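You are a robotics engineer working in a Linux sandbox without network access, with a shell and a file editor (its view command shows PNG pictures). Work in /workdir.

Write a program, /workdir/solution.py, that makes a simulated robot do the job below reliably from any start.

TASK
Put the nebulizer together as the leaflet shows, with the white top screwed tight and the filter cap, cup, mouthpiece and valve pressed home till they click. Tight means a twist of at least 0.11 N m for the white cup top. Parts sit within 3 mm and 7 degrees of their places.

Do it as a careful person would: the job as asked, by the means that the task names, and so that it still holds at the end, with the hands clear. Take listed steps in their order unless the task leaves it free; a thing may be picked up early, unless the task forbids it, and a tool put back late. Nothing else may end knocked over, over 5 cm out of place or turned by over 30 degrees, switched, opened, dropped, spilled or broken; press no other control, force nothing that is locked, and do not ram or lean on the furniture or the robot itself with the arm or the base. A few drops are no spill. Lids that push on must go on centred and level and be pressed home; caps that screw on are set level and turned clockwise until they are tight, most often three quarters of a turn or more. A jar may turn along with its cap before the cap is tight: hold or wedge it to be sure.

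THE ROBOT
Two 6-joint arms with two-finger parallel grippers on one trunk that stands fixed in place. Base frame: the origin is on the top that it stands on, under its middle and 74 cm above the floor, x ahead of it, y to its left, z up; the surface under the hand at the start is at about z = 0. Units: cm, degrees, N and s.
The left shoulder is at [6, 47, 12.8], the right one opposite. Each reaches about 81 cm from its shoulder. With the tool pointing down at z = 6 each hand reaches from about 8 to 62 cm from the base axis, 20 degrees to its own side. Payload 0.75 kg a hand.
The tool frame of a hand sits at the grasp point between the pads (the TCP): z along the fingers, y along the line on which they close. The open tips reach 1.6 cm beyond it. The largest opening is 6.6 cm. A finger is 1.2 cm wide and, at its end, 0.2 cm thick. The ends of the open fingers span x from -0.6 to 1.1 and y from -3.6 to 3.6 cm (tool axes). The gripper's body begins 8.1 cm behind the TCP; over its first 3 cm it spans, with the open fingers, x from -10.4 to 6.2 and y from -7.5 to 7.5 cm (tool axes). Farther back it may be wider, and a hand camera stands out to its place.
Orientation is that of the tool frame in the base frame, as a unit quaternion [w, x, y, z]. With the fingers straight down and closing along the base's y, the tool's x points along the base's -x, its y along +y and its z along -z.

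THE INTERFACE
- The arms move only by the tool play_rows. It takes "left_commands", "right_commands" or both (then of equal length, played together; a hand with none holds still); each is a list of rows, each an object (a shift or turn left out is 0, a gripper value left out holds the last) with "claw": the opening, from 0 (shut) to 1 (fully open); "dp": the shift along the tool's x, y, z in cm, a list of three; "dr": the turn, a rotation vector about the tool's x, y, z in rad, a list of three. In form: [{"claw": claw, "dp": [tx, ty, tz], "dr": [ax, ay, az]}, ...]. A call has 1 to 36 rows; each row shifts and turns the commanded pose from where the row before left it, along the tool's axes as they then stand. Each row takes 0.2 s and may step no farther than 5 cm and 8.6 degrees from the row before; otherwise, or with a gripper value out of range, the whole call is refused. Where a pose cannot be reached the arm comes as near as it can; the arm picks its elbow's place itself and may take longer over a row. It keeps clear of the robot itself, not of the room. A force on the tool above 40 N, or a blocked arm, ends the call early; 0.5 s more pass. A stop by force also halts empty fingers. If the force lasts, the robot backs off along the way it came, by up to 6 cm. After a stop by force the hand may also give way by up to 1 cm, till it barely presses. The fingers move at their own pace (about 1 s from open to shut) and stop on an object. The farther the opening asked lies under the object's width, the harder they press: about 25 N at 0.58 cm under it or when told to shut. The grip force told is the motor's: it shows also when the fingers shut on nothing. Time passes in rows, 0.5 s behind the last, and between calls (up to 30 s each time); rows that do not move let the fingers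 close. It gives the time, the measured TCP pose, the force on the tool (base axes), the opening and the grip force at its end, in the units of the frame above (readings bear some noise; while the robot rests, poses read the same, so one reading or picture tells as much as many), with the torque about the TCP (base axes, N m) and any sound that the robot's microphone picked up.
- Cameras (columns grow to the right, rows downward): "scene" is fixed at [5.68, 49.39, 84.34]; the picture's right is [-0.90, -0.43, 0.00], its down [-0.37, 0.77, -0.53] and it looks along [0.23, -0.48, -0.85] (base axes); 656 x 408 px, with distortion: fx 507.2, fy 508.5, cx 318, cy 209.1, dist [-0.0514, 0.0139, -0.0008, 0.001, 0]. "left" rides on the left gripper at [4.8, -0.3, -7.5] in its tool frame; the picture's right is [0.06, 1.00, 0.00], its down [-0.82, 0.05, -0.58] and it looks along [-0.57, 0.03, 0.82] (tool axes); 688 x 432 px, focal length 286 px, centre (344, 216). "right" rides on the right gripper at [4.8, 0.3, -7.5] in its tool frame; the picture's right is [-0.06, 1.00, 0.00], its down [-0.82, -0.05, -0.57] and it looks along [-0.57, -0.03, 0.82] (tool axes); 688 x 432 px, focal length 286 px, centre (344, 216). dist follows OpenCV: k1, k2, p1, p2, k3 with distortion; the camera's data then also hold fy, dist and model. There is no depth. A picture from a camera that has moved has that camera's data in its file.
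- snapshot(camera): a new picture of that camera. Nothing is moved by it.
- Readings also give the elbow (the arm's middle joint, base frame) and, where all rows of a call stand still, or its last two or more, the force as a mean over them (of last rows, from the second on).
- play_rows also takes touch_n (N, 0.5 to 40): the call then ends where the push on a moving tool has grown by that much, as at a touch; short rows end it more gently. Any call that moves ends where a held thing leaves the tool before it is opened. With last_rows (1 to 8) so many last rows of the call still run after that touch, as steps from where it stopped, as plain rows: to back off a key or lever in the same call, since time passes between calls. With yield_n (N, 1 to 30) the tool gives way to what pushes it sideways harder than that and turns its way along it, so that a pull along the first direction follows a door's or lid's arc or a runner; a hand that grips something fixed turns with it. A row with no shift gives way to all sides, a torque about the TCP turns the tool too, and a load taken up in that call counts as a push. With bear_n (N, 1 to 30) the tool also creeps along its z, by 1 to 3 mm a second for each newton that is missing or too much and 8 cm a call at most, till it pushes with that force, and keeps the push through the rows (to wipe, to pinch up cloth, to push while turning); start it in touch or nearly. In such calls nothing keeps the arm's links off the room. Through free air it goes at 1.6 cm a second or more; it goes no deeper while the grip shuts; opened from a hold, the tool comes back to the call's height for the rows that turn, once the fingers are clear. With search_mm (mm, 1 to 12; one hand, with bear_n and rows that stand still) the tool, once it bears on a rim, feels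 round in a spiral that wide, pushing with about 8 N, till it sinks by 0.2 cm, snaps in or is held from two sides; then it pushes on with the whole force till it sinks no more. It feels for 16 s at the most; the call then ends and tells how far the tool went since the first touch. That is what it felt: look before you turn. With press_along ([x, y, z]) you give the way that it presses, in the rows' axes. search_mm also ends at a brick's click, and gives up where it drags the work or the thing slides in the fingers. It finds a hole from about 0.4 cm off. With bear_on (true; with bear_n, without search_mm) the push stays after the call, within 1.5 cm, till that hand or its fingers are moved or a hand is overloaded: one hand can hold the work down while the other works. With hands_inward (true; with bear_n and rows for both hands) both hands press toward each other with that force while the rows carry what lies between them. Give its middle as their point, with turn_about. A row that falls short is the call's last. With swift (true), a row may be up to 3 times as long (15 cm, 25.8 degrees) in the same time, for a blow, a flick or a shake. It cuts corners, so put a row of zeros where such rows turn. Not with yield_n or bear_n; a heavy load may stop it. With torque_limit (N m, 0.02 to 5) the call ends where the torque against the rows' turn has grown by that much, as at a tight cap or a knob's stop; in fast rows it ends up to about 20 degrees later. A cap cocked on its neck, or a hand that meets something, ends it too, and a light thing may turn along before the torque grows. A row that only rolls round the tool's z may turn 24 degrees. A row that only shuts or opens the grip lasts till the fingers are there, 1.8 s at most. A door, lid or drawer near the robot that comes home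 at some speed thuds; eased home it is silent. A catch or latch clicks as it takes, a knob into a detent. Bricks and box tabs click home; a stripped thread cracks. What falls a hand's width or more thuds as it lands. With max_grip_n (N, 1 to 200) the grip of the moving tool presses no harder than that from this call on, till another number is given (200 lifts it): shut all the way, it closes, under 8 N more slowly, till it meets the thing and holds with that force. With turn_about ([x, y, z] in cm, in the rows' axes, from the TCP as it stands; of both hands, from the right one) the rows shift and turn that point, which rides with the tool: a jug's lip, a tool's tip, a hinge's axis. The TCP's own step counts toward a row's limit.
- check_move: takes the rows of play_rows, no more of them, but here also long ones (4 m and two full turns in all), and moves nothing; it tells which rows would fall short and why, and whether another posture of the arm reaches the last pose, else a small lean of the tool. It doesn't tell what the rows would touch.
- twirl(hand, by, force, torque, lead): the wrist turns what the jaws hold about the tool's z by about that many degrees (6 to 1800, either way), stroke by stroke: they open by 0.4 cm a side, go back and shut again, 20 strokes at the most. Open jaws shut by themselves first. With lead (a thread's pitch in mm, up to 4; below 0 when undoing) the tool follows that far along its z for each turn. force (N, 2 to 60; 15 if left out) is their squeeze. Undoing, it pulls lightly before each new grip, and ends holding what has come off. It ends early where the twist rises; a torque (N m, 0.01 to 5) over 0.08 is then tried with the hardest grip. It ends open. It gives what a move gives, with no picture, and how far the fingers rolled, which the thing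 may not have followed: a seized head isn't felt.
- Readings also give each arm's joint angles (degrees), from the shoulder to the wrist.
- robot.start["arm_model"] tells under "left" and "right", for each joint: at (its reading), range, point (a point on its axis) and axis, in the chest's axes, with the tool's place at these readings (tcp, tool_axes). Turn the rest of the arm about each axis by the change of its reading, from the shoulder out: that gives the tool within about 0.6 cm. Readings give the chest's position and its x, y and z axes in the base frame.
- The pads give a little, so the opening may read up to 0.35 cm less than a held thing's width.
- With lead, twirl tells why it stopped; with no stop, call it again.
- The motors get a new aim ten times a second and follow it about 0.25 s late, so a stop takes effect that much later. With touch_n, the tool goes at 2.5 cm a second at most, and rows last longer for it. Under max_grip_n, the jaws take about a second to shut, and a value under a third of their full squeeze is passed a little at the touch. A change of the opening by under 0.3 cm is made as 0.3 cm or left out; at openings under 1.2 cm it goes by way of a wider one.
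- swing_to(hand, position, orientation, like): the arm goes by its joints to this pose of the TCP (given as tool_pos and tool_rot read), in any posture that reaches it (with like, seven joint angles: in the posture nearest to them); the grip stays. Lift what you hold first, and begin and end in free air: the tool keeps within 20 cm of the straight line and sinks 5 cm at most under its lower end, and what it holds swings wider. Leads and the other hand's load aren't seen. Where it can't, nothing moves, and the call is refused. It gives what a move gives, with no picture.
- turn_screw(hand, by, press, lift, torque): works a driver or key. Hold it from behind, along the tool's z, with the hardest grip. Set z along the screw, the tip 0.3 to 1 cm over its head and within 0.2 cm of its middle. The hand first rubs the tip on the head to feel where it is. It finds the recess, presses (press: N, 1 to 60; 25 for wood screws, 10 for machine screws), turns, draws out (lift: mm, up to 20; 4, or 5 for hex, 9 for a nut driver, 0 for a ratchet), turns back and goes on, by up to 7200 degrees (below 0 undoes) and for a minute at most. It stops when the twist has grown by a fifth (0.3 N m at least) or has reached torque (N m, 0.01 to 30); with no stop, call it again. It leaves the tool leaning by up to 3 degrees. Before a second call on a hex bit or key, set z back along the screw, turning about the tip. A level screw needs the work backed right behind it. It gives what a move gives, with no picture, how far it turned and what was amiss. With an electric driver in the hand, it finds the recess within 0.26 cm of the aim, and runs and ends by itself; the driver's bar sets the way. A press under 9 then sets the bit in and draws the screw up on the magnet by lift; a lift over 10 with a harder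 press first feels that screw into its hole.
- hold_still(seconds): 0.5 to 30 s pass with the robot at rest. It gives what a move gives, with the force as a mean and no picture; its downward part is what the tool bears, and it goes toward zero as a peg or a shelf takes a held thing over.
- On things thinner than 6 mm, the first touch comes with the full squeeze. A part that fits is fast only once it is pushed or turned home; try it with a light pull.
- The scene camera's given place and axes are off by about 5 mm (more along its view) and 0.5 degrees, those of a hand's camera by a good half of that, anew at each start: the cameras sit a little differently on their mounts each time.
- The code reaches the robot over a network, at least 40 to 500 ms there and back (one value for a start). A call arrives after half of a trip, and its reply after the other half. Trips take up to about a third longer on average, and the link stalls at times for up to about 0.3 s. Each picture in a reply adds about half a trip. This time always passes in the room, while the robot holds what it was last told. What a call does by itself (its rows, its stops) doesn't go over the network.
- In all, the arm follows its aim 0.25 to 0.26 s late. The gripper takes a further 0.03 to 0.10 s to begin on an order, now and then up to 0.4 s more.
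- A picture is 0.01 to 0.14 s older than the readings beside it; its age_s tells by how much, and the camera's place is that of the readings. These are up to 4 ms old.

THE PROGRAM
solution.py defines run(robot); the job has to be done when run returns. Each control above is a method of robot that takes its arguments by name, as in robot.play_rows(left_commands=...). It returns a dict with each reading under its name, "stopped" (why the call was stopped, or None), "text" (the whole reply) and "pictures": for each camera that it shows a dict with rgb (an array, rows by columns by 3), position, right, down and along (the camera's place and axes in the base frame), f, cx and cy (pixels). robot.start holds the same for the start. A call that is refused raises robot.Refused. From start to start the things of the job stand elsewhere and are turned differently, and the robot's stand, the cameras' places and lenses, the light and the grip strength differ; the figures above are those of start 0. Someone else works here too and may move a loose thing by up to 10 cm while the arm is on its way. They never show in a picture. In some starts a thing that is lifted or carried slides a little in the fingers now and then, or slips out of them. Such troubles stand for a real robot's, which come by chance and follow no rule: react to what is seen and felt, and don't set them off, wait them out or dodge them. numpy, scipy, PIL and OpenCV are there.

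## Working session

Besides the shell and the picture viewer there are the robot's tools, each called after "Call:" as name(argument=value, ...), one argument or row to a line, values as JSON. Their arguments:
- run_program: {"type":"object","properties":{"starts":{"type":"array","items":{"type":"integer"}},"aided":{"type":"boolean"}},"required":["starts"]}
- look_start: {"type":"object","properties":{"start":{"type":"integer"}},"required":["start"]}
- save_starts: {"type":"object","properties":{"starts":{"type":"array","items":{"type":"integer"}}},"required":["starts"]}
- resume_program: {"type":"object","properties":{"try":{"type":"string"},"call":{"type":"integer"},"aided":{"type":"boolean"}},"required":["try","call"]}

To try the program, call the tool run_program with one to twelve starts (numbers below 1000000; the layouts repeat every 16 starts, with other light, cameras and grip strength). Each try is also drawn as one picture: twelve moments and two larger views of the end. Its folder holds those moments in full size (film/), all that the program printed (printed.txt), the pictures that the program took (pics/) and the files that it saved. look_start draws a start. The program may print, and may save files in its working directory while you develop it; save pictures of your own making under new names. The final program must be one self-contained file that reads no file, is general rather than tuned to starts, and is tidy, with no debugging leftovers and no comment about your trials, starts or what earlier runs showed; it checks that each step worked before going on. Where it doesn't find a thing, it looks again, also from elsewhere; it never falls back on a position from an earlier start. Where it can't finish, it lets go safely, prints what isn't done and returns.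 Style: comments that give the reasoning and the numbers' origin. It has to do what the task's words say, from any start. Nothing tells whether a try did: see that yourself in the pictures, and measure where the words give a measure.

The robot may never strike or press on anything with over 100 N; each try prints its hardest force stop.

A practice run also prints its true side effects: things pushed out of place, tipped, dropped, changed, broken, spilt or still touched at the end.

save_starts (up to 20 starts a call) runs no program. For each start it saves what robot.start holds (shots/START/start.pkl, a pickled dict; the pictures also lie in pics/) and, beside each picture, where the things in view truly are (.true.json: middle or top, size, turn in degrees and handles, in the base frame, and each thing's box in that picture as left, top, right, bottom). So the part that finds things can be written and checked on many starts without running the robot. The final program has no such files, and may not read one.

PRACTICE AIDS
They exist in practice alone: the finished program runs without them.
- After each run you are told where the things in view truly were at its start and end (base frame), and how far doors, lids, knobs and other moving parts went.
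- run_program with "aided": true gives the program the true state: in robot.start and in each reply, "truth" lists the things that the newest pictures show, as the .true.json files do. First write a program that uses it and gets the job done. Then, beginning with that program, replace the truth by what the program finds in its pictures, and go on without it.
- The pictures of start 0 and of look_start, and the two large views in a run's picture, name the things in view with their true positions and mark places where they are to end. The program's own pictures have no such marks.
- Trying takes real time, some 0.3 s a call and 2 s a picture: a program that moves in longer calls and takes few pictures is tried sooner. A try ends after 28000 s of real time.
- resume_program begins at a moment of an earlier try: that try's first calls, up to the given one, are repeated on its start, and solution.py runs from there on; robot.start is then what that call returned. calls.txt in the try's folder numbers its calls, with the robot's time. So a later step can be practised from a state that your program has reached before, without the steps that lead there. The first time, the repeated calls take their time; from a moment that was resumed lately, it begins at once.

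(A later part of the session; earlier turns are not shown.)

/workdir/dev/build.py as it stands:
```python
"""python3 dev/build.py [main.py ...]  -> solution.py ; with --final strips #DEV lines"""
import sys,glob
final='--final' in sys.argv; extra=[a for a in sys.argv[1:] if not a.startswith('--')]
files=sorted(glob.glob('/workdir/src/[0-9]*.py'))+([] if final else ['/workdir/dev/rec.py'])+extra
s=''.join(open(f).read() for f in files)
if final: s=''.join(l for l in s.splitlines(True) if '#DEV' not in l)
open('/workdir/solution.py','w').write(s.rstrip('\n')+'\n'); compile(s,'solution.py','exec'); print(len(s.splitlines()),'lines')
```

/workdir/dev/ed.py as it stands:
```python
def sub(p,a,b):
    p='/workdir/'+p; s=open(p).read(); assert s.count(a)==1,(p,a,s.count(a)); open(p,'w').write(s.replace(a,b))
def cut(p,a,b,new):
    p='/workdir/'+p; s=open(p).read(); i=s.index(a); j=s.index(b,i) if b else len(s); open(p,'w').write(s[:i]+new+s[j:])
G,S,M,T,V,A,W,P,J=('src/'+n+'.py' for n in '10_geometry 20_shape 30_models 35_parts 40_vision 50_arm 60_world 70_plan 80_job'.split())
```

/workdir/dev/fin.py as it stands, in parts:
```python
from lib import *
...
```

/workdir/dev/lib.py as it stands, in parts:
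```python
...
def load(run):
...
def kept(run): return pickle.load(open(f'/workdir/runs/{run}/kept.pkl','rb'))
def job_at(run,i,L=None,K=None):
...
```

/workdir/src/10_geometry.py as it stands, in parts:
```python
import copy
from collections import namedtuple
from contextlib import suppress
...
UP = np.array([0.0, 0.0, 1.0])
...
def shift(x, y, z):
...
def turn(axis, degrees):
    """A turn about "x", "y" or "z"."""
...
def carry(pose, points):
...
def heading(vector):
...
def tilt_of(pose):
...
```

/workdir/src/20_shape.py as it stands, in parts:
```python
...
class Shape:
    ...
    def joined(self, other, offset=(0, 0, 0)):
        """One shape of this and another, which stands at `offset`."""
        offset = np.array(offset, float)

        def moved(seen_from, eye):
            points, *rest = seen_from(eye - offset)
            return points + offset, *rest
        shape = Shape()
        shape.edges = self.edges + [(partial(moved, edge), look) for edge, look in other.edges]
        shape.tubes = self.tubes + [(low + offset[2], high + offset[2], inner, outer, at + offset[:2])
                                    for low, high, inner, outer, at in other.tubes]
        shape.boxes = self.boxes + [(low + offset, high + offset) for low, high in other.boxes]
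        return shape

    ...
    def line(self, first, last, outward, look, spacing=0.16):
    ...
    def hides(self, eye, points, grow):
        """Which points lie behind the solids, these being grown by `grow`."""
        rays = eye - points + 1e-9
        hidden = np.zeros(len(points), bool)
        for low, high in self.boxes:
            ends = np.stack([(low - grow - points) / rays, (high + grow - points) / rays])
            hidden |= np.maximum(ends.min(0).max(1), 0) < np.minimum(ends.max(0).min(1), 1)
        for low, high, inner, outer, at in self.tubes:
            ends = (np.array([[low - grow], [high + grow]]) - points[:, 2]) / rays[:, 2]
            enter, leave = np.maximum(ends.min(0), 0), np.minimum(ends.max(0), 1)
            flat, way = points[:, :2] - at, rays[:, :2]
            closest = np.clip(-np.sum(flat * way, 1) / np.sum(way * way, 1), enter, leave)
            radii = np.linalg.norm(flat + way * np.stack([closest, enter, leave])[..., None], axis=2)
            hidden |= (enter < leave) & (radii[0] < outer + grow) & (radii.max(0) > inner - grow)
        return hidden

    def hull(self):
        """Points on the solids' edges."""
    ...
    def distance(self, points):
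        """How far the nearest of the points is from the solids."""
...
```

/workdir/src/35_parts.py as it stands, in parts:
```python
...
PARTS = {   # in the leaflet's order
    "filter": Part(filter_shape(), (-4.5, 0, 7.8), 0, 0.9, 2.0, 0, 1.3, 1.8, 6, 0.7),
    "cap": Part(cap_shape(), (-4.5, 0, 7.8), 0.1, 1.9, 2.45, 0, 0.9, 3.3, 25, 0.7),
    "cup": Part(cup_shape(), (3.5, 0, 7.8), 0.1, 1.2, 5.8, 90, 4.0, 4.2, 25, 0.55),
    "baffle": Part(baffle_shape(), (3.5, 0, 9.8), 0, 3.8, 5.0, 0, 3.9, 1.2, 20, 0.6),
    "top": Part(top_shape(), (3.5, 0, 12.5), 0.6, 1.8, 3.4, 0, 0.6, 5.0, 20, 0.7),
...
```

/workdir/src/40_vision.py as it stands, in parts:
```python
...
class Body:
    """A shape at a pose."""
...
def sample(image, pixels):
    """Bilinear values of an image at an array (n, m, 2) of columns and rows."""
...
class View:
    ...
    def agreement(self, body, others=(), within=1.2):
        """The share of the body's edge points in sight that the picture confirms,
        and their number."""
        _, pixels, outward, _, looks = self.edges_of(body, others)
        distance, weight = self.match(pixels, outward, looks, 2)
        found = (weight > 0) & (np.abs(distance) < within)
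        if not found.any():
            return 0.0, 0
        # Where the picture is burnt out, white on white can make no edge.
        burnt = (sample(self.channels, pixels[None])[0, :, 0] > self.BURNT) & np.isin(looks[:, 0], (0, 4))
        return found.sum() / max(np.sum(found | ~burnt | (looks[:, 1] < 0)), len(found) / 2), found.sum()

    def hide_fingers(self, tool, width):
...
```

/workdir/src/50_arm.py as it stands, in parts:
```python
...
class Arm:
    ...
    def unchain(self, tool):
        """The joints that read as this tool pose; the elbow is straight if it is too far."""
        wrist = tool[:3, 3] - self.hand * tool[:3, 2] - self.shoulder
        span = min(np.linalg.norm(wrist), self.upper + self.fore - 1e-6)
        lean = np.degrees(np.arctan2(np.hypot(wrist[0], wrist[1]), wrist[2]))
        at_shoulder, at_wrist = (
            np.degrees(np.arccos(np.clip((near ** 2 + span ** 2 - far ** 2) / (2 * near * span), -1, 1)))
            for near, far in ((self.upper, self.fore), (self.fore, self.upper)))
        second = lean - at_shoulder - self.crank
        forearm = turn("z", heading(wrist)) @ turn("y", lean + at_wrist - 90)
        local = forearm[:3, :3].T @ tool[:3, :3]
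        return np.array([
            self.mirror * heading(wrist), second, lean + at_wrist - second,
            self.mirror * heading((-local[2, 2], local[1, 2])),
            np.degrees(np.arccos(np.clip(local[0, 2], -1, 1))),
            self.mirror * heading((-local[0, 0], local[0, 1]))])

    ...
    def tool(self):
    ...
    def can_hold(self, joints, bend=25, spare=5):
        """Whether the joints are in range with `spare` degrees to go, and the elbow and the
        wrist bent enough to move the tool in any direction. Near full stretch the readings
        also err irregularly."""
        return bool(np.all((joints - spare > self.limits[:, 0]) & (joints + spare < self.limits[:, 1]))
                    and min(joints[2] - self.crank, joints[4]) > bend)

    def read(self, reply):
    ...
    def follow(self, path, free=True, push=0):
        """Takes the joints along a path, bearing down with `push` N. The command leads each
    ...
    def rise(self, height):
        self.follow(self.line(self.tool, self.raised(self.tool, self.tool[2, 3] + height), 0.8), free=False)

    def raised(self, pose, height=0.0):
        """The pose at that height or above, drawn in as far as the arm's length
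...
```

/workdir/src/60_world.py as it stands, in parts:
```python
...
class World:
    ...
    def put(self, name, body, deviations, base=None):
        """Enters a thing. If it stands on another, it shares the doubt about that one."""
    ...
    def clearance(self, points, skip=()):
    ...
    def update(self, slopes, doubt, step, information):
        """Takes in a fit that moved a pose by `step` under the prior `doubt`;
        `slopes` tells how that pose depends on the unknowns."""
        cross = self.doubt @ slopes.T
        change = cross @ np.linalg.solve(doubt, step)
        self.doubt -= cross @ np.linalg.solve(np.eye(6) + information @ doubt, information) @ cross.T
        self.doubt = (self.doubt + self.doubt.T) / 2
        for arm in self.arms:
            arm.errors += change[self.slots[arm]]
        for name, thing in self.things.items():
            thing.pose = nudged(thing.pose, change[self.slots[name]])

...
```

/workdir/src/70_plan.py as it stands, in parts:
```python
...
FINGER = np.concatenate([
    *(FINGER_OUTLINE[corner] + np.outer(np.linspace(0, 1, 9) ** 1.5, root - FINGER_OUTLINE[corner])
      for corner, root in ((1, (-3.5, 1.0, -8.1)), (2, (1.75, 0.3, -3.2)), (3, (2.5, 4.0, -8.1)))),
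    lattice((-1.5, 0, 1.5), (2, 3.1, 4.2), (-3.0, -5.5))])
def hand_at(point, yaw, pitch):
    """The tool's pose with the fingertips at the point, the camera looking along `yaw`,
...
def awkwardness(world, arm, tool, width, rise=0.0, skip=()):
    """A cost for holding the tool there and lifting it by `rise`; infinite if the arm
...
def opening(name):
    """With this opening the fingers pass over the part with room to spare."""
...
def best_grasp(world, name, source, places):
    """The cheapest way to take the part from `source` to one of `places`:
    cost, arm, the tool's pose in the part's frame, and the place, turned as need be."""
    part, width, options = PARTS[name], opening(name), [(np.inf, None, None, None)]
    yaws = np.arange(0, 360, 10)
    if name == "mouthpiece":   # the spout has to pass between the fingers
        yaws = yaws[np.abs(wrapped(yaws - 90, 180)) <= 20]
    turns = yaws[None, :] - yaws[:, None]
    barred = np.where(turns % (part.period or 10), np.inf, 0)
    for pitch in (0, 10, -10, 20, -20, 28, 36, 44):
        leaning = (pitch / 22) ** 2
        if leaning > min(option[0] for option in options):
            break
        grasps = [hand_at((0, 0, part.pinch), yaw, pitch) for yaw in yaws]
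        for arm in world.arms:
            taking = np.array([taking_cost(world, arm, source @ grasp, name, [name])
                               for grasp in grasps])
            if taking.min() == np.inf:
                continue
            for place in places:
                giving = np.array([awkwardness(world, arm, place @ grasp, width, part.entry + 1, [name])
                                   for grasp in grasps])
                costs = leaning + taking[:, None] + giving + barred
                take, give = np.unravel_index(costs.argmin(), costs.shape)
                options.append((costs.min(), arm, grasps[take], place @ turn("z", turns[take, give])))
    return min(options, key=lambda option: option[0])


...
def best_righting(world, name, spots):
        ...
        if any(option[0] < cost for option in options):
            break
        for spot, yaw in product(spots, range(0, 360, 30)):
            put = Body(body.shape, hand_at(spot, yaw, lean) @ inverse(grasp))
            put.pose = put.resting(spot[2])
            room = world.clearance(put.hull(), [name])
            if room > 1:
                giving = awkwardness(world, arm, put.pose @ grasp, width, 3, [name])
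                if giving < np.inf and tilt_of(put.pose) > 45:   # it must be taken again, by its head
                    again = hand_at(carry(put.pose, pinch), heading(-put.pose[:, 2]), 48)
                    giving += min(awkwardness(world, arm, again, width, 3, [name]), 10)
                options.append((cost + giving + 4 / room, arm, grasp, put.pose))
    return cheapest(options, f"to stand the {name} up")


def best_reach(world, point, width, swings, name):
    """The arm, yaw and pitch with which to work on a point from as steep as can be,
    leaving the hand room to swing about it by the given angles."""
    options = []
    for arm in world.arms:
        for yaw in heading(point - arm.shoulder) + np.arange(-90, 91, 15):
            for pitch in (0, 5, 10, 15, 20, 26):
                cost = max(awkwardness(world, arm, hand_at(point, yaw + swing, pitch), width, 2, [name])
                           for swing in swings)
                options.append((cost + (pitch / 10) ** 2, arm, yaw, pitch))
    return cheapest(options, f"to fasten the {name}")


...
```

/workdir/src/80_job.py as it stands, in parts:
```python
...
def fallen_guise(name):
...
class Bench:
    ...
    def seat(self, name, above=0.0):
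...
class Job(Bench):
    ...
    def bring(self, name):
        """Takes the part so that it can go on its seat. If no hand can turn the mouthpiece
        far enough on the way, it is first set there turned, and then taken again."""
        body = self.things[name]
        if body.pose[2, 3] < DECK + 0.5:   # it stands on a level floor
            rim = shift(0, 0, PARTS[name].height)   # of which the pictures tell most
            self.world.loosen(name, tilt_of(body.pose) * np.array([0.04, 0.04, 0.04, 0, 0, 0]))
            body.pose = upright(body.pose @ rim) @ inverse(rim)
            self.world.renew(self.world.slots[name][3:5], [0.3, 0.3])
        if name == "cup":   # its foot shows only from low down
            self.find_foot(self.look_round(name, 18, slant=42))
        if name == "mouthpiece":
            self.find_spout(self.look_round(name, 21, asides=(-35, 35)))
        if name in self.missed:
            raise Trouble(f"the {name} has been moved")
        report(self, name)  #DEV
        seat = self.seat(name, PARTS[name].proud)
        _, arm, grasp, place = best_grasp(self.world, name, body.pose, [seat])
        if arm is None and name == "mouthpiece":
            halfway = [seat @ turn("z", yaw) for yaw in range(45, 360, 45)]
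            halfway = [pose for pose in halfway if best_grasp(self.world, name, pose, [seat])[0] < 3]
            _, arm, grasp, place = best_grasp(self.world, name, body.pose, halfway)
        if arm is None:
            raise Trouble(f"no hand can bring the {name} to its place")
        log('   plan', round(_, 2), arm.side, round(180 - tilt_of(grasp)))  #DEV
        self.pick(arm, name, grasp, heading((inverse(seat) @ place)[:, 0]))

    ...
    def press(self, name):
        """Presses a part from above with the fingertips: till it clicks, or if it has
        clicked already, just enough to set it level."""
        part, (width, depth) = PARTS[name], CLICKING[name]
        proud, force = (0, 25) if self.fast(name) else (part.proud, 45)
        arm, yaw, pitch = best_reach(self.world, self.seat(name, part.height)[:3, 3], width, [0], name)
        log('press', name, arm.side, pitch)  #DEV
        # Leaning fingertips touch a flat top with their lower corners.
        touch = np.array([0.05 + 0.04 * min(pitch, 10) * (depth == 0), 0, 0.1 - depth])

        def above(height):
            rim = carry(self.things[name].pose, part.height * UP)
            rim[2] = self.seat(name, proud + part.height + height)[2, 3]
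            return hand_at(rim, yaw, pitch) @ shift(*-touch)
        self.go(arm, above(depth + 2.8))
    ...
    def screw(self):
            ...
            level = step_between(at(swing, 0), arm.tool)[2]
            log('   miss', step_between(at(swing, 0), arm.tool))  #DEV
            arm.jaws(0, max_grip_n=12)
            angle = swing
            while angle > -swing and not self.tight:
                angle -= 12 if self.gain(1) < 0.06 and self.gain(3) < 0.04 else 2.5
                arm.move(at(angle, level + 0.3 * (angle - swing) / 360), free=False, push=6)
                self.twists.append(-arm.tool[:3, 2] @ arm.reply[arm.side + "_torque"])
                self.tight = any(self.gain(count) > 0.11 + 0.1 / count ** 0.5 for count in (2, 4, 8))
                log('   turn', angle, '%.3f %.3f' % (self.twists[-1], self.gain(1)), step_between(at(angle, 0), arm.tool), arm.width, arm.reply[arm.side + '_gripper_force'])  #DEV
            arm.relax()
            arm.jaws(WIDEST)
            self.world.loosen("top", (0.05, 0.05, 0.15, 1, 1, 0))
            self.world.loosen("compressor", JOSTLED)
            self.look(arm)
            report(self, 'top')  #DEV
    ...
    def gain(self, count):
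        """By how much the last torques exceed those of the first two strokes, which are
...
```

View /workdir/start0/pics/000_scene.png

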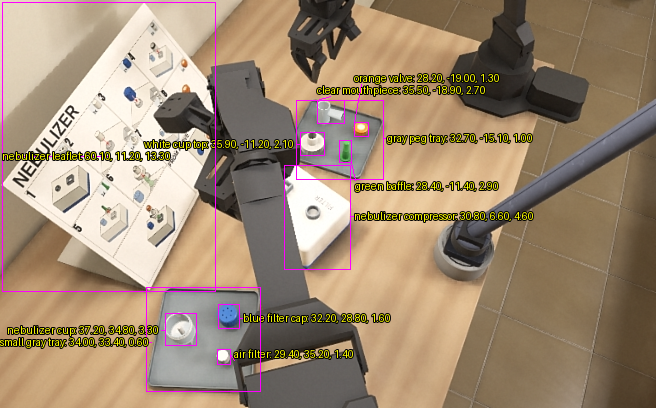

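```bash
cd /workdir/dev && cat > z1.py <<'EOF'
from ed import *
sub(G,'''import copy
from collections''','''"""Puts the nebulizer together in the leaflet's order: air filter, filter cap, cup,
baffle, white top, mouthpiece and valve.

The parts fit with a millimetre or two of play, while the fingertips lie several
millimetres and degrees from where they are read. So the work goes by the hand cameras.
Models of the things are laid on the edges in each picture, and a Kalman filter learns
from these fits both where the things stand and how each arm's readings err. The same
pictures tell how a part lies in the fingers, and whether anything has been moved.

A part counts as home once the pictures show it on its seat and, if it has to be fast,
its click was heard or its tight twist was felt. Till then the step is tried again from
wherever the part has got to.
"""

import copy
from collections''')
sub(S,'''        shape.tubes = self.tubes + [(low + offset[2], high + offset[2], inner, outer, at + offset[:2])
                                    for low, high, inner, outer, at in other.tubes]
''','''        shape.tubes = self.tubes + [
            (low + offset[2], high + offset[2], inner, outer, at + offset[:2])
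            for low, high, inner, outer, at in other.tubes]
''')
sub(S,'''            radii = np.linalg.norm(flat + way * np.stack([closest, enter, leave])[..., None], axis=2)
''','''            shares = np.stack([closest, enter, leave])[..., None]
            radii = np.linalg.norm(flat + way * shares, axis=2)
''')
sub(V,'''        burnt = (sample(self.channels, pixels[None])[0, :, 0] > self.BURNT) & np.isin(looks[:, 0], (0, 4))
        return found.sum() / max(np.sum(found | ~burnt | (looks[:, 1] < 0)), len(found) / 2), found.sum()
''','''        burnt = sample(self.channels, pixels[None])[0, :, 0] > self.BURNT
        excused = burnt & np.isin(looks[:, 0], (0, 4)) & (looks[:, 1] >= 0)
        return found.sum() / max(np.sum(found | ~excused), len(found) / 2), found.sum()
''')
sub(A,'''        at_shoulder, at_wrist = (
            np.degrees(np.arccos(np.clip((near ** 2 + span ** 2 - far ** 2) / (2 * near * span), -1, 1)))
            for near, far in ((self.upper, self.fore), (self.fore, self.upper)))
''','''        links = np.array([self.upper, self.fore])
        cosines = (links ** 2 + span ** 2 - links[::-1] ** 2) / (2 * links * span)
        at_shoulder, at_wrist = np.degrees(np.arccos(np.clip(cosines, -1, 1)))
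''')
sub(A,'''        return bool(np.all((joints - spare > self.limits[:, 0]) & (joints + spare < self.limits[:, 1]))
''','''        lowest, highest = self.limits.T
        return bool(np.all((joints - spare > lowest) & (joints + spare < highest))
''')
sub(A,'''        self.follow(self.line(self.tool, self.raised(self.tool, self.tool[2, 3] + height), 0.8), free=False)
''','''        above = self.raised(self.tool, self.tool[2, 3] + height)
        self.follow(self.line(self.tool, above, 0.8), free=False)
''')
sub(W,'''        self.doubt -= cross @ np.linalg.solve(np.eye(6) + information @ doubt, information) @ cross.T
''','''        learnt = np.linalg.solve(np.eye(6) + information @ doubt, information)
        self.doubt -= cross @ learnt @ cross.T
''')
sub(P,'''                giving = np.array([awkwardness(world, arm, place @ grasp, width, part.entry + 1, [name])
                                   for grasp in grasps])
''','''                giving = [awkwardness(world, arm, place @ grasp, width, part.entry + 1, [name])
                          for grasp in grasps]
''')
sub(P,'''                options.append((costs.min(), arm, grasps[take], place @ turn("z", turns[take, give])))
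''','''                turned = place @ turn("z", turns[take, give])
                options.append((costs.min(), arm, grasps[take], turned))
''')
sub(P,'''                if giving < np.inf and tilt_of(put.pose) > 45:   # it must be taken again, by its head
''','''                if giving < np.inf and tilt_of(put.pose) > 45:   # it will be taken again
''')
sub(P,'''                cost = max(awkwardness(world, arm, hand_at(point, yaw + swing, pitch), width, 2, [name])
                           for swing in swings)
''','''                tools = [hand_at(point, yaw + swing, pitch) for swing in swings]
                cost = max(awkwardness(world, arm, tool, width, 2, [name]) for tool in tools)
''')
sub(J,'''            halfway = [seat @ turn("z", yaw) for yaw in range(45, 360, 45)]
            halfway = [pose for pose in halfway if best_grasp(self.world, name, pose, [seat])[0] < 3]
''','''            halfway = [pose for pose in (seat @ turn("z", yaw) for yaw in range(45, 360, 45))
                       if best_grasp(self.world, name, pose, [seat])[0] < 3]
''')
sub(J,'''        arm, yaw, pitch = best_reach(self.world, self.seat(name, part.height)[:3, 3], width, [0], name)
''','''        head = self.seat(name, part.height)[:3, 3]
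        arm, yaw, pitch = best_reach(self.world, head, width, [0], name)
''')
sub(J,'''                self.tight = any(self.gain(count) > 0.11 + 0.1 / count ** 0.5 for count in (2, 4, 8))
''','''                self.tight = any(self.gain(count) > 0.11 + 0.1 / count ** 0.5
                                 for count in (2, 4, 8))
''')
EOF
python3 z1.py && cd .. && python3 dev/build.py --final && cd dev && python3 names.py; time python3 r2.py 5 024_start40 024_start51 024_start56 024_start57 2>&1 | cut -c1-150
```

```text
1936 lines
undefined set()
unused {'run', '_'}
long []
40 filter [20.52 26.19] ['90:l 48/40->2']
40 cap [30.62 12.49] ['180:l 48/32->100', '90:l 40/48->2']
40 cup [33.16 26.79] ['77:l 32/40->5']
40 baffle [ 23.27 -13.33] ['97:r 0/8->88', '89:l 48/40->1']
40 top [ 36.86 -15.22] ['125:r 7/24->93', '90:l 48/40->2']
40 mouthpiece [ 44.14 -14.18] ['90:r 48/40->2']
40 valve [ 30.32 -20.91] ['180:r 32/48->100', '90:r 40/48->2']
51 filter [25.26 22.96] ['90:l 7/0->90', '90:l 48/40->2']
51 cap [22.94 13.46] ['180:l 48/40->92', '90:l 40/48->2']
51 cup [33.63 23.48] ['180:l 48/40->92', '90:l 48/40->2']
51 baffle [22.42 -7.41] ['97:r 48/48->1']
51 top [45.2  -2.75] ['NONE']
51 mouthpiece [ 41.08 -14.39] ['NONE']
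51 valve [43.05 -6.36] ['NONE']
56 filter [36.59 20.17] ['NONE']
56 cap [32.71 29.8 ] ['180:l 48/31->100', '90:l 40/48->2']
56 cup [33.81 13.72] ['90:l 7/7->90', '90:l 48/39->1']
56 baffle [47.34 -7.73] ['NONE']
56 top [ 43.64 -15.28] ['90:r 40/48->1']
56 mouthpiece [ 43.78 -18.29] ['90:r 8/8->90', '90:l 48/40->2']
56 valve [ 31.46 -12.56] ['180:r 32/48->100', '90:r 40/48->2']
57 filter [29.05 32.23] ['90:l 48/39->1']
57 cap [35.37 19.91] ['180:l 24/40->115', '90:l 40/48->2']
57 cup [31.2  30.11] ['77:l 40/40->3']
57 baffle [30.68 -8.58] ['NONE']
57 top [37.51 -9.24] ['90:r 32/48->9']
57 mouthpiece [ 36.32 -16.24] ['90:r 8/8->90', '90:r 48/40->2']
57 valve [32.22 -2.05] ['180:r 32/48->100', '90:r 40/48->2']
real	2m22.203s
user	2m22.214s
sys	0m0.168s
```

```bash
cd /workdir/dev && cat > r3.py <<'EOF'
from lib import *
import lib
rng=np.random.default_rng(int(sys.argv[1]))
F0=lib.FINGER.copy()
def takes(job,name,width=None,shut=True,yawstep=30):
    world=job.world; body=world.things[name]; n=0
    pinch = np.array([0, 0, 4.25 if name == "mouthpiece" else max(PARTS[name].pinch, 1.1)])
    point = carry(body.pose, pinch) - 0.15 * UP; axis=body.pose[:3,2]
    for arm,yaw,pitch in product(world.arms,heading(axis)+np.arange(0,360,yawstep),np.arange(-56,49,8)):
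        tool=hand_at(point,yaw,pitch)
        if not 0.25<abs(tool[:3,1]@axis)<0.97:
            c=awkwardness(world,arm,tool,width or opening(name),3,[])
            if c<np.inf and shut: c=awkwardness(world,arm,tool,PARTS[name].width,3,[name])
            n+=c<np.inf
    return n
for run in sys.argv[2:]:
    L=load(run); K=kept(run)
    for name in PARTS:
        i=min(j for j in K if K[j]['load'] and K[j]['load'][0]==name)
        job,v=job_at(run,i,L,K); g=fallen_guise(name); c=job.things['compressor'].pose[:3,3]; src=(K[i]['tool'])[:3,3]
        while True:
            p=(c+(src-c)*rng.uniform()+rng.normal(0,5,3))*(1,1,0); st=g.stances[-1] if name in('cap','valve') else g.stances[rng.integers(len(g.stances))]
            b=Body(g.shape,shift(*p)@st)
            if job.world.clearance(b.hull())>0.1: break
        near={k:round(t.distance(b.hull()),1) for k,t in job.things.items() if t.distance(b.hull())<5}
        job.world.put(name,b,(.1,)*6)
        n=takes(job,name)
        if n==0:
            a=takes(job,name,shut=False); w=takes(job,name,PARTS[name].width+0.8)
            lib.FINGER=F0[:27]; k=takes(job,name); lib.FINGER=F0
            print(run[-2:],name,p[:2],round(tilt_of(b.pose)),near,'noshut',a,'narrow',w,'noknuckle',k,flush=True)
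EOF
time python3 r3.py 5 024_start40 024_start51 024_start56 024_start57
```

```text
51 top [45.2  -2.75] 90 {'compressor': np.float64(0.5), 'leaflet': np.float64(0.1)} noshut 0 narrow 0 noknuckle 0
51 mouthpiece [ 41.08 -14.39] 90 {'right tray': np.float64(0.4), 'leaflet': np.float64(3.4)} noshut 1 narrow 1 noknuckle 0
51 valve [43.05 -6.36] 180 {'right tray': np.float64(2.2), 'compressor': np.float64(0.6), 'leaflet': np.float64(3.3)} noshut 0 narrow 0 noknuckle 2
56 filter [36.59 20.17] 90 {'left tray': np.float64(0.1), 'cap': np.float64(3.3), 'cup': np.float64(3.7)} noshut 0 narrow 4 noknuckle 0
56 baffle [47.34 -7.73] 97 {'compressor': np.float64(2.3), 'leaflet': np.float64(3.2)} noshut 0 narrow 0 noknuckle 0
57 baffle [30.68 -8.58] 97 {'right tray': np.float64(0.2), 'top': np.float64(2.3)} noshut 0 narrow 0 noknuckle 0
real	0m13.534s
user	0m13.507s
sys	0m0.224s
```

```bash
cd /workdir && python3 dev/build.py
```

```text
2012 lines
```

Call:
run_program(
  starts=[65,66,73,78,79,69,75,77],
  aided=true,
)

```text
start 65: the program ran to its end; ended at 967 s after 618 calls; force stops 0; side effects: none; picture: runs/025_start65/film.png
truly, at the start (base frame, cm): nebulizer compressor middle [32.7, 7.8, 4.6], turned 77.0 degrees; air filter middle [28.2, 34.0, 1.4], turned -93.0 degrees; green baffle middle [33.4, -13.4, 2.9], turned -98.0 degrees; blue filter cap middle [27.9, 27.0, 1.6], turned -93.0 degrees; nebulizer cup middle [35.0, 30.1, 3.3], turned -93.0 degrees; white cup top middle [40.7, -14.8, 2.1], turned -98.0 degrees; clear mouthpiece middle [38.7, -22.3, 2.7], turned -98.0 degrees; orange valve middle [31.6, -20.7, 1.3], turned -98.0 degrees; gray peg tray middle [36.7, -18.0, 1.0], turned -98.0 degrees; small gray tray middle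 [31.5, 30.3, 0.6], turned -93.0 degrees; nebulizer leaflet middle [57.9, 17.6, 13.3], turned -94.0 degrees
truly, at the end (base frame, cm): nebulizer compressor middle [32.3, 8.3, 4.6], turned 77.0 degrees; blue filter cap middle [31.3, 4.0, 9.0], turned -166.0 degrees; nebulizer cup middle [33.1, 11.8, 10.7], turned -105.0 degrees; white cup top middle [33.1, 11.8, 14.2], turned -18.0 degrees; clear mouthpiece middle [34.5, 11.4, 16.1], turned 75.0 degrees; orange valve middle [33.1, 11.8, 18.6], turned -23.0 degrees; blue pajama top middle [33.7, 61.9, 3.0], its own corners (two of the hem, then the upper outer ends) [[36.2, 62.9, 1.2], [33.9, 63.7, 0.1], [27.5, 70.5, 0.1], [36.7, 52.0, 1.6]], the middle of its top edge [28.6, 59.9, 0.2], 22% lying open; small gray tray middle [31.5, 30.3, 0.6], turned -93.0 degrees; gray peg tray middle [36.7, -18.1, 1.0], turned -99.0 degrees
cup TROUBLE the cup does not go in
cup TROUBLE the cup does not go in
cup TROUBLE the cup does not go in
mouthpiece TROUBLE the mouthpiece is not as it was seen
The nebulizer is put together.

start 66: the program ran to its end; ended at 721 s after 499 calls; force stops 0; side effects: none; picture: runs/025_start66/film.png
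truly, at the start (base frame, cm): nebulizer compressor middle [36.2, -7.9, 4.6], turned 104.0 degrees; air filter middle [28.7, 18.7, 1.4], turned -96.0 degrees; green baffle middle [29.5, -26.5, 2.9], turned -91.0 degrees; blue filter cap middle [27.9, 11.7, 1.6], turned -96.0 degrees; nebulizer cup middle [35.3, 14.5, 3.3], turned -96.0 degrees; white cup top middle [37.0, -26.9, 2.1], turned -91.0 degrees; clear mouthpiece middle [36.0, -34.5, 2.7], turned -91.0 degrees; orange valve middle [28.7, -34.0, 1.3], turned -91.0 degrees; small gray tray middle [31.8, 14.8, 0.6], turned -96.0 degrees; gray peg tray middle [33.4, -30.5, 1.0], turned -91.0 degrees; nebulizer leaflet middle [60.7, -9.9, 13.3], turned -92.0 degrees
truly, at the end (base frame, cm): nebulizer compressor middle [35.1, -8.1, 4.6], turned 107.0 degrees; blue filter cap middle [36.5, -12.3, 9.0], turned -108.0 degrees; nebulizer cup middle [34.1, -4.7, 10.7], turned -73.0 degrees; white cup top middle [34.1, -4.7, 14.2], turned -121.0 degrees; clear mouthpiece middle [35.4, -4.3, 16.2], turned 106.0 degrees; orange valve middle [34.1, -4.8, 18.6], turned -49.0 degrees; blue pajama top middle [33.7, 46.9, 3.0], its own corners (two of the hem, then the upper outer ends) [[36.2, 47.9, 1.2], [33.9, 48.7, 0.1], [27.5, 55.5, 0.1], [36.7, 37.0, 1.6]], the middle of its top edge [28.7, 44.9, 0.2], 22% lying open; gray peg tray middle [33.4, -30.5, 1.0], turned -91.0 degrees; small gray tray middle [31.8, 14.9, 0.6], turned -96.0 degrees
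The nebulizer is put together.

start 73: the program ran to its end; ended at 821 s after 560 calls; force stops 0; side effects: none; picture: runs/025_start73/film.png
truly, at the start (base frame, cm): nebulizer compressor middle [38.3, 9.2, 4.6], turned -80.0 degrees; air filter middle [30.1, 34.9, 1.4], turned -80.0 degrees; green baffle middle [29.6, -11.2, 2.9], turned -76.0 degrees; blue filter cap middle [31.3, 28.0, 1.6], turned -80.0 degrees; nebulizer cup middle [37.6, 32.7, 3.3], turned -80.0 degrees; white cup top middle [37.0, -9.6, 2.1], turned -76.0 degrees; clear mouthpiece middle [38.0, -17.3, 2.7], turned -76.0 degrees; orange valve middle [30.8, -18.6, 1.3], turned -76.0 degrees; gray peg tray middle [34.5, -14.1, 1.0], turned -76.0 degrees; small gray tray middle [34.1, 32.1, 0.6], turned -80.0 degrees; nebulizer leaflet middle [61.1, 17.7, 13.3], turned -95.0 degrees; blue pajama top middle [33.7, 61.9, 3.0], its own corners (two of the hem, then the upper outer ends) [[36.2, 62.9, 1.2], [33.9, 63.7, 0.1], [27.5, 70.5, 0.1], [36.7, 52.0, 1.6]], the middle of its top edge [28.6, 59.9, 0.2], 22% lying open
truly, at the end (base frame, cm): nebulizer compressor middle [37.0, 9.3, 4.6], turned -89.0 degrees; green baffle middle [37.1, 5.9, 12.3], turned -75.0 degrees; blue filter cap middle [37.0, 13.8, 9.0], turned -131.0 degrees; nebulizer cup middle [37.1, 5.8, 10.7], turned -91.0 degrees; white cup top middle [37.1, 5.8, 14.2], turned -20.0 degrees; clear mouthpiece middle [35.7, 5.8, 16.1], turned -89.0 degrees; orange valve middle [37.1, 5.9, 18.7], turned -15.0 degrees; blue pajama top middle [33.7, 61.9, 3.0], its own corners (two of the hem, then the upper outer ends) [[36.2, 62.9, 1.2], [33.9, 63.7, 0.1], [27.5, 70.5, 0.1], [36.7, 52.0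, 1.6]], the middle of its top edge [28.6, 59.9, 0.2], 22% lying open; small gray tray middle [34.1, 32.1, 0.6], turned -80.0 degrees; gray peg tray middle [34.4, -14.4, 1.0], turned -76.0 degrees
The nebulizer is put together.

start 78: the program ran to its end; ended at 757 s after 512 calls; force stops 0; side effects: none; picture: runs/025_start78/film.png
truly, at the start (base frame, cm): nebulizer compressor middle [38.9, 7.0, 4.6], turned 148.0 degrees; air filter middle [27.6, 33.0, 1.4], turned -95.0 degrees; green baffle middle [28.3, -14.1, 2.9], turned -85.0 degrees; blue filter cap middle [27.0, 26.0, 1.6], turned -95.0 degrees; nebulizer cup middle [34.3, 28.9, 3.3], turned -95.0 degrees; white cup top middle [35.8, -13.8, 2.1], turned -85.0 degrees; clear mouthpiece middle [35.5, -21.5, 2.7], turned -85.0 degrees; orange valve middle [28.2, -21.6, 1.3], turned -85.0 degrees; gray peg tray middle [32.6, -17.8, 1.0], turned -85.0 degrees; small gray tray middle [30.8, 29.2, 0.6], turned -95.0 degrees; nebulizer leaflet middle [60.9, 12.8, 13.3], turned -89.0 degrees
truly, at the end (base frame, cm): nebulizer compressor middle [37.8, 8.0, 4.6], turned 144.0 degrees; green baffle middle [35.0, 10.1, 12.3], turned -104.0 degrees; blue filter cap middle [41.4, 5.3, 9.0], turned -153.0 degrees; nebulizer cup middle [34.9, 10.1, 10.7], turned -128.0 degrees; white cup top middle [34.9, 10.1, 14.2], turned -37.0 degrees; clear mouthpiece middle [35.8, 11.2, 16.1], turned 145.0 degrees; orange valve middle [34.9, 10.1, 18.6], turned -16.0 degrees; blue pajama top middle [33.7, 61.9, 3.0], its own corners (two of the hem, then the upper outer ends) [[36.2, 62.9, 1.2], [33.9, 63.7, 0.1], [27.5, 70.5, 0.1], [36.7, 52.0, 1.6]], the middle of its top edge [28.7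, 59.9, 0.2], 22% lying open; small gray tray middle [30.8, 29.2, 0.6], turned -95.0 degrees; gray peg tray middle [32.5, -17.8, 1.0], turned -86.0 degrees
The nebulizer is put together.

start 79: the program ran to its end; ended at 742 s after 514 calls; force stops 0; side effects: none; picture: runs/025_start79/film.png
truly, at the start (base frame, cm): nebulizer compressor middle [40.0, -6.4, 4.6], turned -104.0 degrees; air filter middle [29.2, 21.2, 1.4], turned -78.0 degrees; green baffle middle [32.7, -27.7, 2.9], turned -111.0 degrees; blue filter cap middle [30.6, 14.3, 1.6], turned -78.0 degrees; nebulizer cup middle [36.7, 19.1, 3.3], turned -78.0 degrees; white cup top middle [39.6, -30.7, 2.1], turned -111.0 degrees; clear mouthpiece middle [35.9, -37.5, 2.7], turned -111.0 degrees; orange valve middle [29.3, -34.4, 1.3], turned -111.0 degrees; small gray tray middle [33.3, 18.4, 0.6], turned -78.0 degrees; gray peg tray middle [35.0, -32.8, 1.0], turned -111.0 degrees; nebulizer leaflet middle [61.2, -8.2, 13.3], turned -86.0 degrees
truly, at the end (base frame, cm): nebulizer compressor middle [39.6, -6.5, 4.6], turned -106.0 degrees; green baffle middle [38.6, -9.9, 12.3], turned -40.0 degrees; blue filter cap middle [40.8, -2.2, 9.0], turned -130.0 degrees; nebulizer cup middle [38.6, -9.9, 10.7], turned -18.0 degrees; white cup top middle [38.6, -9.9, 14.2], turned -48.0 degrees; clear mouthpiece middle [37.2, -9.5, 16.2], turned -105.0 degrees; orange valve middle [38.6, -9.9, 18.6], turned -37.0 degrees; blue pajama top middle [33.7, 46.9, 3.0], its own corners (two of the hem, then the upper outer ends) [[36.2, 47.9, 1.2], [33.9, 48.7, 0.1], [27.5, 55.5, 0.1], [36.7, 37.0, 1.6]], the middle of its top edge [28.7, 44.9, 0.2], 22% lying open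; gray peg tray middle [34.9, -32.9, 1.0], turned -112.0 degrees; small gray tray middle [33.3, 18.4, 0.6], turned -79.0 degrees
The nebulizer is put together.

start 69: the program ran to its end; ended at 741 s after 488 calls; force stops 0; side effects: none; picture: runs/025_start69/film.png
truly, at the start (base frame, cm): nebulizer compressor middle [22.7, -2.4, 4.6], turned 50.0 degrees; air filter middle [24.3, 23.9, 1.4], turned -82.0 degrees; green baffle middle [24.6, -22.0, 2.9], turned -88.0 degrees; blue filter cap middle [25.3, 17.0, 1.6], turned -82.0 degrees; nebulizer cup middle [31.7, 21.4, 3.3], turned -82.0 degrees; white cup top middle [32.1, -22.0, 2.1], turned -88.0 degrees; clear mouthpiece middle [31.5, -29.8, 2.7], turned -88.0 degrees; orange valve middle [24.2, -29.5, 1.3], turned -88.0 degrees; gray peg tray middle [28.8, -25.9, 1.0], turned -88.0 degrees; nebulizer leaflet middle [52.1, -11.9, 13.3], turned -95.0 degrees; small gray tray middle [28.3, 21.0, 0.6], turned -82.0 degrees
truly, at the end (base frame, cm): nebulizer compressor middle [22.6, -1.7, 4.6], turned 53.0 degrees; green baffle middle [24.7, 1.1, 12.3], turned -95.0 degrees; blue filter cap middle [19.9, -5.3, 9.0], turned -169.0 degrees; nebulizer cup middle [24.7, 1.1, 10.7], turned -129.0 degrees; white cup top middle [24.7, 1.1, 14.2], turned -142.0 degrees; clear mouthpiece middle [25.8, 0.2, 16.1], turned 52.0 degrees; orange valve middle [24.7, 1.1, 18.6], turned -55.0 degrees; blue pajama top middle [28.7, 51.9, 3.0], its own corners (two of the hem, then the upper outer ends) [[31.2, 52.9, 1.2], [28.9, 53.7, 0.1], [22.5, 60.5, 0.1], [31.7, 42.0, 1.6]], the middle of its top edge [23.6, 49.9, 0.2], 22% lying open; gray peg tray middle [28.7, -26.0, 1.0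], turned -88.0 degrees; small gray tray middle [28.3, 21.0, 0.6], turned -82.0 degrees
filter TROUBLE something has been moved
The nebulizer is put together.

start 75: the program ran to its end; ended at 1055 s after 528 calls; force stops 0; side effects: none; picture: runs/025_start75/film.png
truly, at the start (base frame, cm): nebulizer compressor middle [27.5, 3.4, 4.6], turned -18.0 degrees; air filter middle [23.4, 32.2, 1.4], turned -101.0 degrees; green baffle middle [22.0, -18.3, 2.9], turned -82.0 degrees; blue filter cap middle [22.1, 25.3, 1.6], turned -101.0 degrees; nebulizer cup middle [29.6, 27.4, 3.3], turned -101.0 degrees; white cup top middle [29.5, -17.5, 2.1], turned -82.0 degrees; clear mouthpiece middle [29.6, -25.3, 2.7], turned -82.0 degrees; orange valve middle [22.4, -25.8, 1.3], turned -82.0 degrees; gray peg tray middle [26.5, -21.7, 1.0], turned -82.0 degrees; small gray tray middle [26.2, 28.1, 0.6], turned -101.0 degrees; nebulizer leaflet middle [53.2, -3.7, 13.3], turned -89.0 degrees
truly, at the end (base frame, cm): nebulizer compressor middle [27.4, 3.4, 4.6], turned -19.0 degrees; green baffle middle [30.7, 2.3, 12.3], turned -52.0 degrees; blue filter cap middle [23.1, 4.8, 9.0], turned -151.0 degrees; white cup top middle [30.7, 2.2, 14.2], turned -106.0 degrees; clear mouthpiece middle [30.2, 0.9, 16.1], turned -20.0 degrees; orange valve middle [30.7, 2.2, 18.6], turned -61.0 degrees; blue pajama top middle [28.7, 56.9, 3.0], its own corners (two of the hem, then the upper outer ends) [[31.2, 57.9, 1.2], [28.9, 58.7, 0.1], [22.5, 65.5, 0.1], [31.7, 47.0, 1.6]], the middle of its top edge [23.7, 54.9, 0.2], 22% lying open; small gray tray middle [26.2, 28.1, 0.6], turned -101.0 degrees; gray peg tray middle [26.4, -21.8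, 1.0], turned -82.0 degrees
cup TROUBLE the cup does not go in
cup TROUBLE the cup does not go in
The nebulizer is put together.

start 77: the program ran to its end; ended at 716 s after 490 calls; force stops 0; side effects: none; picture: runs/025_start77/film.png
truly, at the start (base frame, cm): nebulizer compressor middle [37.0, 2.5, 4.6], turned 168.0 degrees; air filter middle [31.5, 32.5, 1.4], turned -102.0 degrees; green baffle middle [28.9, -17.5, 2.9], turned -77.0 degrees; blue filter cap middle [30.0, 25.6, 1.6], turned -102.0 degrees; nebulizer cup middle [37.6, 27.6, 3.3], turned -102.0 degrees; white cup top middle [36.3, -16.1, 2.1], turned -77.0 degrees; clear mouthpiece middle [37.1, -23.8, 2.7], turned -77.0 degrees; orange valve middle [29.9, -24.9, 1.3], turned -77.0 degrees; gray peg tray middle [33.7, -20.5, 1.0], turned -77.0 degrees; small gray tray middle [34.1, 28.3, 0.6], turned -102.0 degrees; nebulizer leaflet middle [60.9, 0.6, 13.3], turned -93.0 degrees
truly, at the end (base frame, cm): nebulizer compressor middle [36.1, 2.7, 4.6], turned 168.0 degrees; green baffle middle [32.7, 3.5, 12.3], turned -30.0 degrees; blue filter cap middle [40.5, 1.8, 9.0], turned -156.0 degrees; white cup top middle [32.7, 3.4, 14.2], turned -39.0 degrees; clear mouthpiece middle [33.0, 4.8, 16.2], turned 167.0 degrees; orange valve middle [32.7, 3.4, 18.7], turned -11.0 degrees; blue pajama top middle [33.7, 56.9, 3.0], its own corners (two of the hem, then the upper outer ends) [[36.2, 57.9, 1.2], [33.9, 58.7, 0.1], [27.5, 65.5, 0.1], [36.7, 47.0, 1.6]], the middle of its top edge [28.7, 54.9, 0.2], 22% lying open; small gray tray middle [34.1, 28.3, 0.6], turned -102.0 degrees; gray peg tray middle [33.6, -20.6, 1.0], turned -78.0 degrees
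The nebulizer is put together.
```

```bash
cd /workdir/dev && python3 fin.py 025; cat sc.py; python3 sc.py 025; grep -n "TROUBLE\|== fit\|-- find" ../runs/025_start65/log.txt ../runs/025_start75/log.txt | cut -c1-150; cat lg.sh
```

```text
_start65 cap 0.09 -0.02 t0 | cup 0.09 -0.00 t0 | baf 0.11 +0.00 t0 | top 0.09 -0.00 t0 | mou 0.08 -0.10 t0 y-2 | val 0.09 -0.07 t0
_start66 cap 0.13 -0.02 t0 | cup 0.06 -0.00 t0 | baf 0.06 +0.00 t0 | top 0.06 -0.00 t0 | mou 0.07 +0.00 t1 y-1 | val 0.05 -0.07 t1
_start69 cap 0.01 -0.02 t0 | cup 0.01 -0.00 t0 | baf 0.01 +0.00 t0 | top 0.01 -0.00 t0 | mou 0.03 -0.10 t0 y-1 | val 0.01 -0.07 t0
_start73 cap 0.08 -0.02 t0 | cup 0.04 -0.00 t0 | baf 0.11 +0.00 t0 | top 0.04 -0.00 t0 | mou 0.05 -0.10 t0 y0 | val 0.11 +0.02 t2
_start75 cap 0.08 -0.02 t0 | cup 0.06 -0.00 t0 | baf 0.04 +0.00 t0 | top 0.06 -0.00 t0 | mou 0.05 -0.10 t0 y-1 | val 0.06 -0.07 t0
_start77 cap 0.04 -0.02 t0 | cup 0.04 -0.00 t0 | baf 0.08 +0.00 t0 | top 0.04 -0.00 t0 | mou 0.01 +0.00 t1 y-1 | val 0.04 +0.02 t1
_start78 cap 0.07 -0.02 t0 | cup 0.08 -0.00 t0 | baf 0.05 +0.00 t0 | top 0.08 -0.00 t0 | mou 0.03 -0.10 t0 y1 | val 0.08 -0.07 t0
_start79 cap 0.05 -0.02 t0 | cup 0.05 -0.00 t0 | baf 0.05 +0.00 t0 | top 0.05 -0.00 t0 | mou 0.08 +0.00 t0 y1 | val 0.05 -0.07 t1
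from lib import *
import re
for d in sorted(sum([glob.glob(f'../runs/{a}*') for a in sys.argv[1:]],[])):
    txt=open(d+'/log.txt').read().split('\n'); t=[l for l in txt if '   turn' in l]
    if not t or not os.path.exists(d+'/log.pkl'): continue
    L=pickle.load(open(d+'/log.pkl','rb')); idx=[int(re.match(r'\[(\d+)',l).group(1)) for l in t]
    hdr=[l for l in txt if '] screw' in l][-1].split(); side=hdr[2]
    def cy(i):
        for e in L[:i][::-1]:
            for x in e[2].get('truth') or []:
                if x['name']=='nebulizer compressor': return x['yaw']
    f=np.array([L[i][2][side+'_force'][2] for i in idx]); v=np.array([[float(x) for x in re.findall(r'-?\d+\.?\d*',l.split('turn')[1])] for l in t])
    dz=np.concatenate([s[:,5]-s[0,5] for s in np.split(v,np.flatnonzero(np.diff(v[:,0])>0)+1)])
    print(d[-11:],side[0],'pitch',hdr[3],'n',len(t),'comp turned',wrapped((cy(idx[-1]+5) or 0)-(cy(idx[0]) or 0)),'Fz %5.1f..%5.1f mean %4.1f'%(f.min(),f.max(),f.mean()),'dz %.2f..%.2f'%(dz.min(),dz.max()),'last gains',v[-6:,2])
025_start65 l pitch 0 n 63 comp turned 1.0 Fz  -6.5.. 11.2 mean  1.7 dz -0.34..0.03 last gains [0.06 0.1  0.16 0.14 0.14 0.22]
025_start66 r pitch 0 n 69 comp turned 2.0 Fz  -9.1.. 15.5 mean  3.1 dz -0.18..0.00 last gains [0.12 0.11 0.14 0.21 0.12 0.24]
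025_start69 l pitch 0 n 65 comp turned 3.0 Fz  -4.0.. 15.3 mean  3.2 dz -0.17..0.01 last gains [0.01 0.14 0.14 0.16 0.14 0.22]
025_start73 l pitch 5 n 62 comp turned -7.0 Fz -11.0.. 11.0 mean  3.2 dz -0.14..0.00 last gains [ 0.03 -0.    0.03  0.16  0.19  0.19]
025_start75 l pitch 0 n 63 comp turned 1.0 Fz  -7.1.. 13.5 mean  2.8 dz -0.17..0.08 last gains [-0.04  0.07  0.01  0.1   0.17  0.22]
025_start77 l pitch 0 n 63 comp turned -3.0 Fz  -9.7.. 13.3 mean  3.2 dz -0.32..0.00 last gains [0.02 0.02 0.05 0.12 0.17 0.22]
025_start78 l pitch 0 n 69 comp turned -7.0 Fz  -6.7.. 12.2 mean  1.7 dz -0.26..0.02 last gains [0.13 0.16 0.16 0.16 0.16 0.22]
025_start79 r pitch 0 n 63 comp turned -2.0 Fz  -6.0.. 11.7 mean  2.0 dz -0.26..0.02 last gains [ 0.    0.02 -0.01  0.13  0.2   0.2 ]
../runs/025_start65/log.txt:1:[0] -- find right tray [ 30. -24.   0.]
../runs/025_start65/log.txt:11:[7] -- find compressor [31.  0.  3.]
../runs/025_start65/log.txt:16:[12] -- find leaflet [45.12  7.65  0.  ]
../runs/025_start65/log.txt:21:[16] -- find left tray [30. 24.  0.]
../runs/025_start65/log.txt:41:[22] == fit filter 0
../runs/025_start65/log.txt:87:[55] == fit cap 0
../runs/025_start65/log.txt:135:[94] == fit cup 0
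../runs/025_start65/log.txt:198:[133] TROUBLE the cup does not go in
../runs/025_start65/log.txt:199:[134] == fit cup 1
../runs/025_start65/log.txt:239:[152] TROUBLE the cup does not go in
../runs/025_start65/log.txt:240:[153] == fit cup 2
../runs/025_start65/log.txt:282:[170] TROUBLE the cup does not go in
../runs/025_start65/log.txt:283:[171] == fit cup 3
../runs/025_start65/log.txt:341:[204] == fit baffle 0
../runs/025_start65/log.txt:404:[244] == fit top 0
../runs/025_start65/log.txt:548:[405] == fit mouthpiece 0
../runs/025_start65/log.txt:603:[443] == fit mouthpiece 1
../runs/025_start65/log.txt:611:[451] TROUBLE the mouthpiece is not as it was seen
../runs/025_start65/log.txt:612:[453] == fit mouthpiece 2
../runs/025_start65/log.txt:613:[453] -- find mouthpiece [33.87 11.74 15.15]
../runs/025_start65/log.txt:733:[542] == fit valve 0
../runs/025_start75/log.txt:1:[0] -- find right tray [ 30. -24.   0.]
../runs/025_start75/log.txt:11:[7] -- find compressor [31.  0.  3.]
../runs/025_start75/log.txt:16:[12] -- find leaflet [39.18  3.98 -0.  ]
../runs/025_start75/log.txt:21:[17] -- find left tray [30. 24.  0.]
../runs/025_start75/log.txt:41:[24] == fit filter 0
../runs/025_start75/log.txt:86:[58] == fit cap 0
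../runs/025_start75/log.txt:146:[102] == fit cup 0
../runs/025_start75/log.txt:210:[147] TROUBLE the cup does not go in
../runs/025_start75/log.txt:211:[148] == fit cup 1
../runs/025_start75/log.txt:256:[168] TROUBLE the cup does not go in
../runs/025_start75/log.txt:257:[169] == fit cup 2
../runs/025_start75/log.txt:316:[201] == fit baffle 0
../runs/025_start75/log.txt:364:[239] == fit top 0
../runs/025_start75/log.txt:520:[396] == fit mouthpiece 0
../runs/025_start75/log.txt:593:[453] == fit valve 0
#!/bin/bash
# lg.sh run from to [exclude-regex]
awk -F'[][]' -v a=$2 -v b=$3 '$2>=a && $2<=b' /workdir/runs/$1/log.txt | grep -Ev "${4:-   miss|   look|  turn|   track|wide|nudged}" | sed 's/ rel \[.*\] TRUE/ TRUE/; s/  */ /g' | cut -c1-230
```

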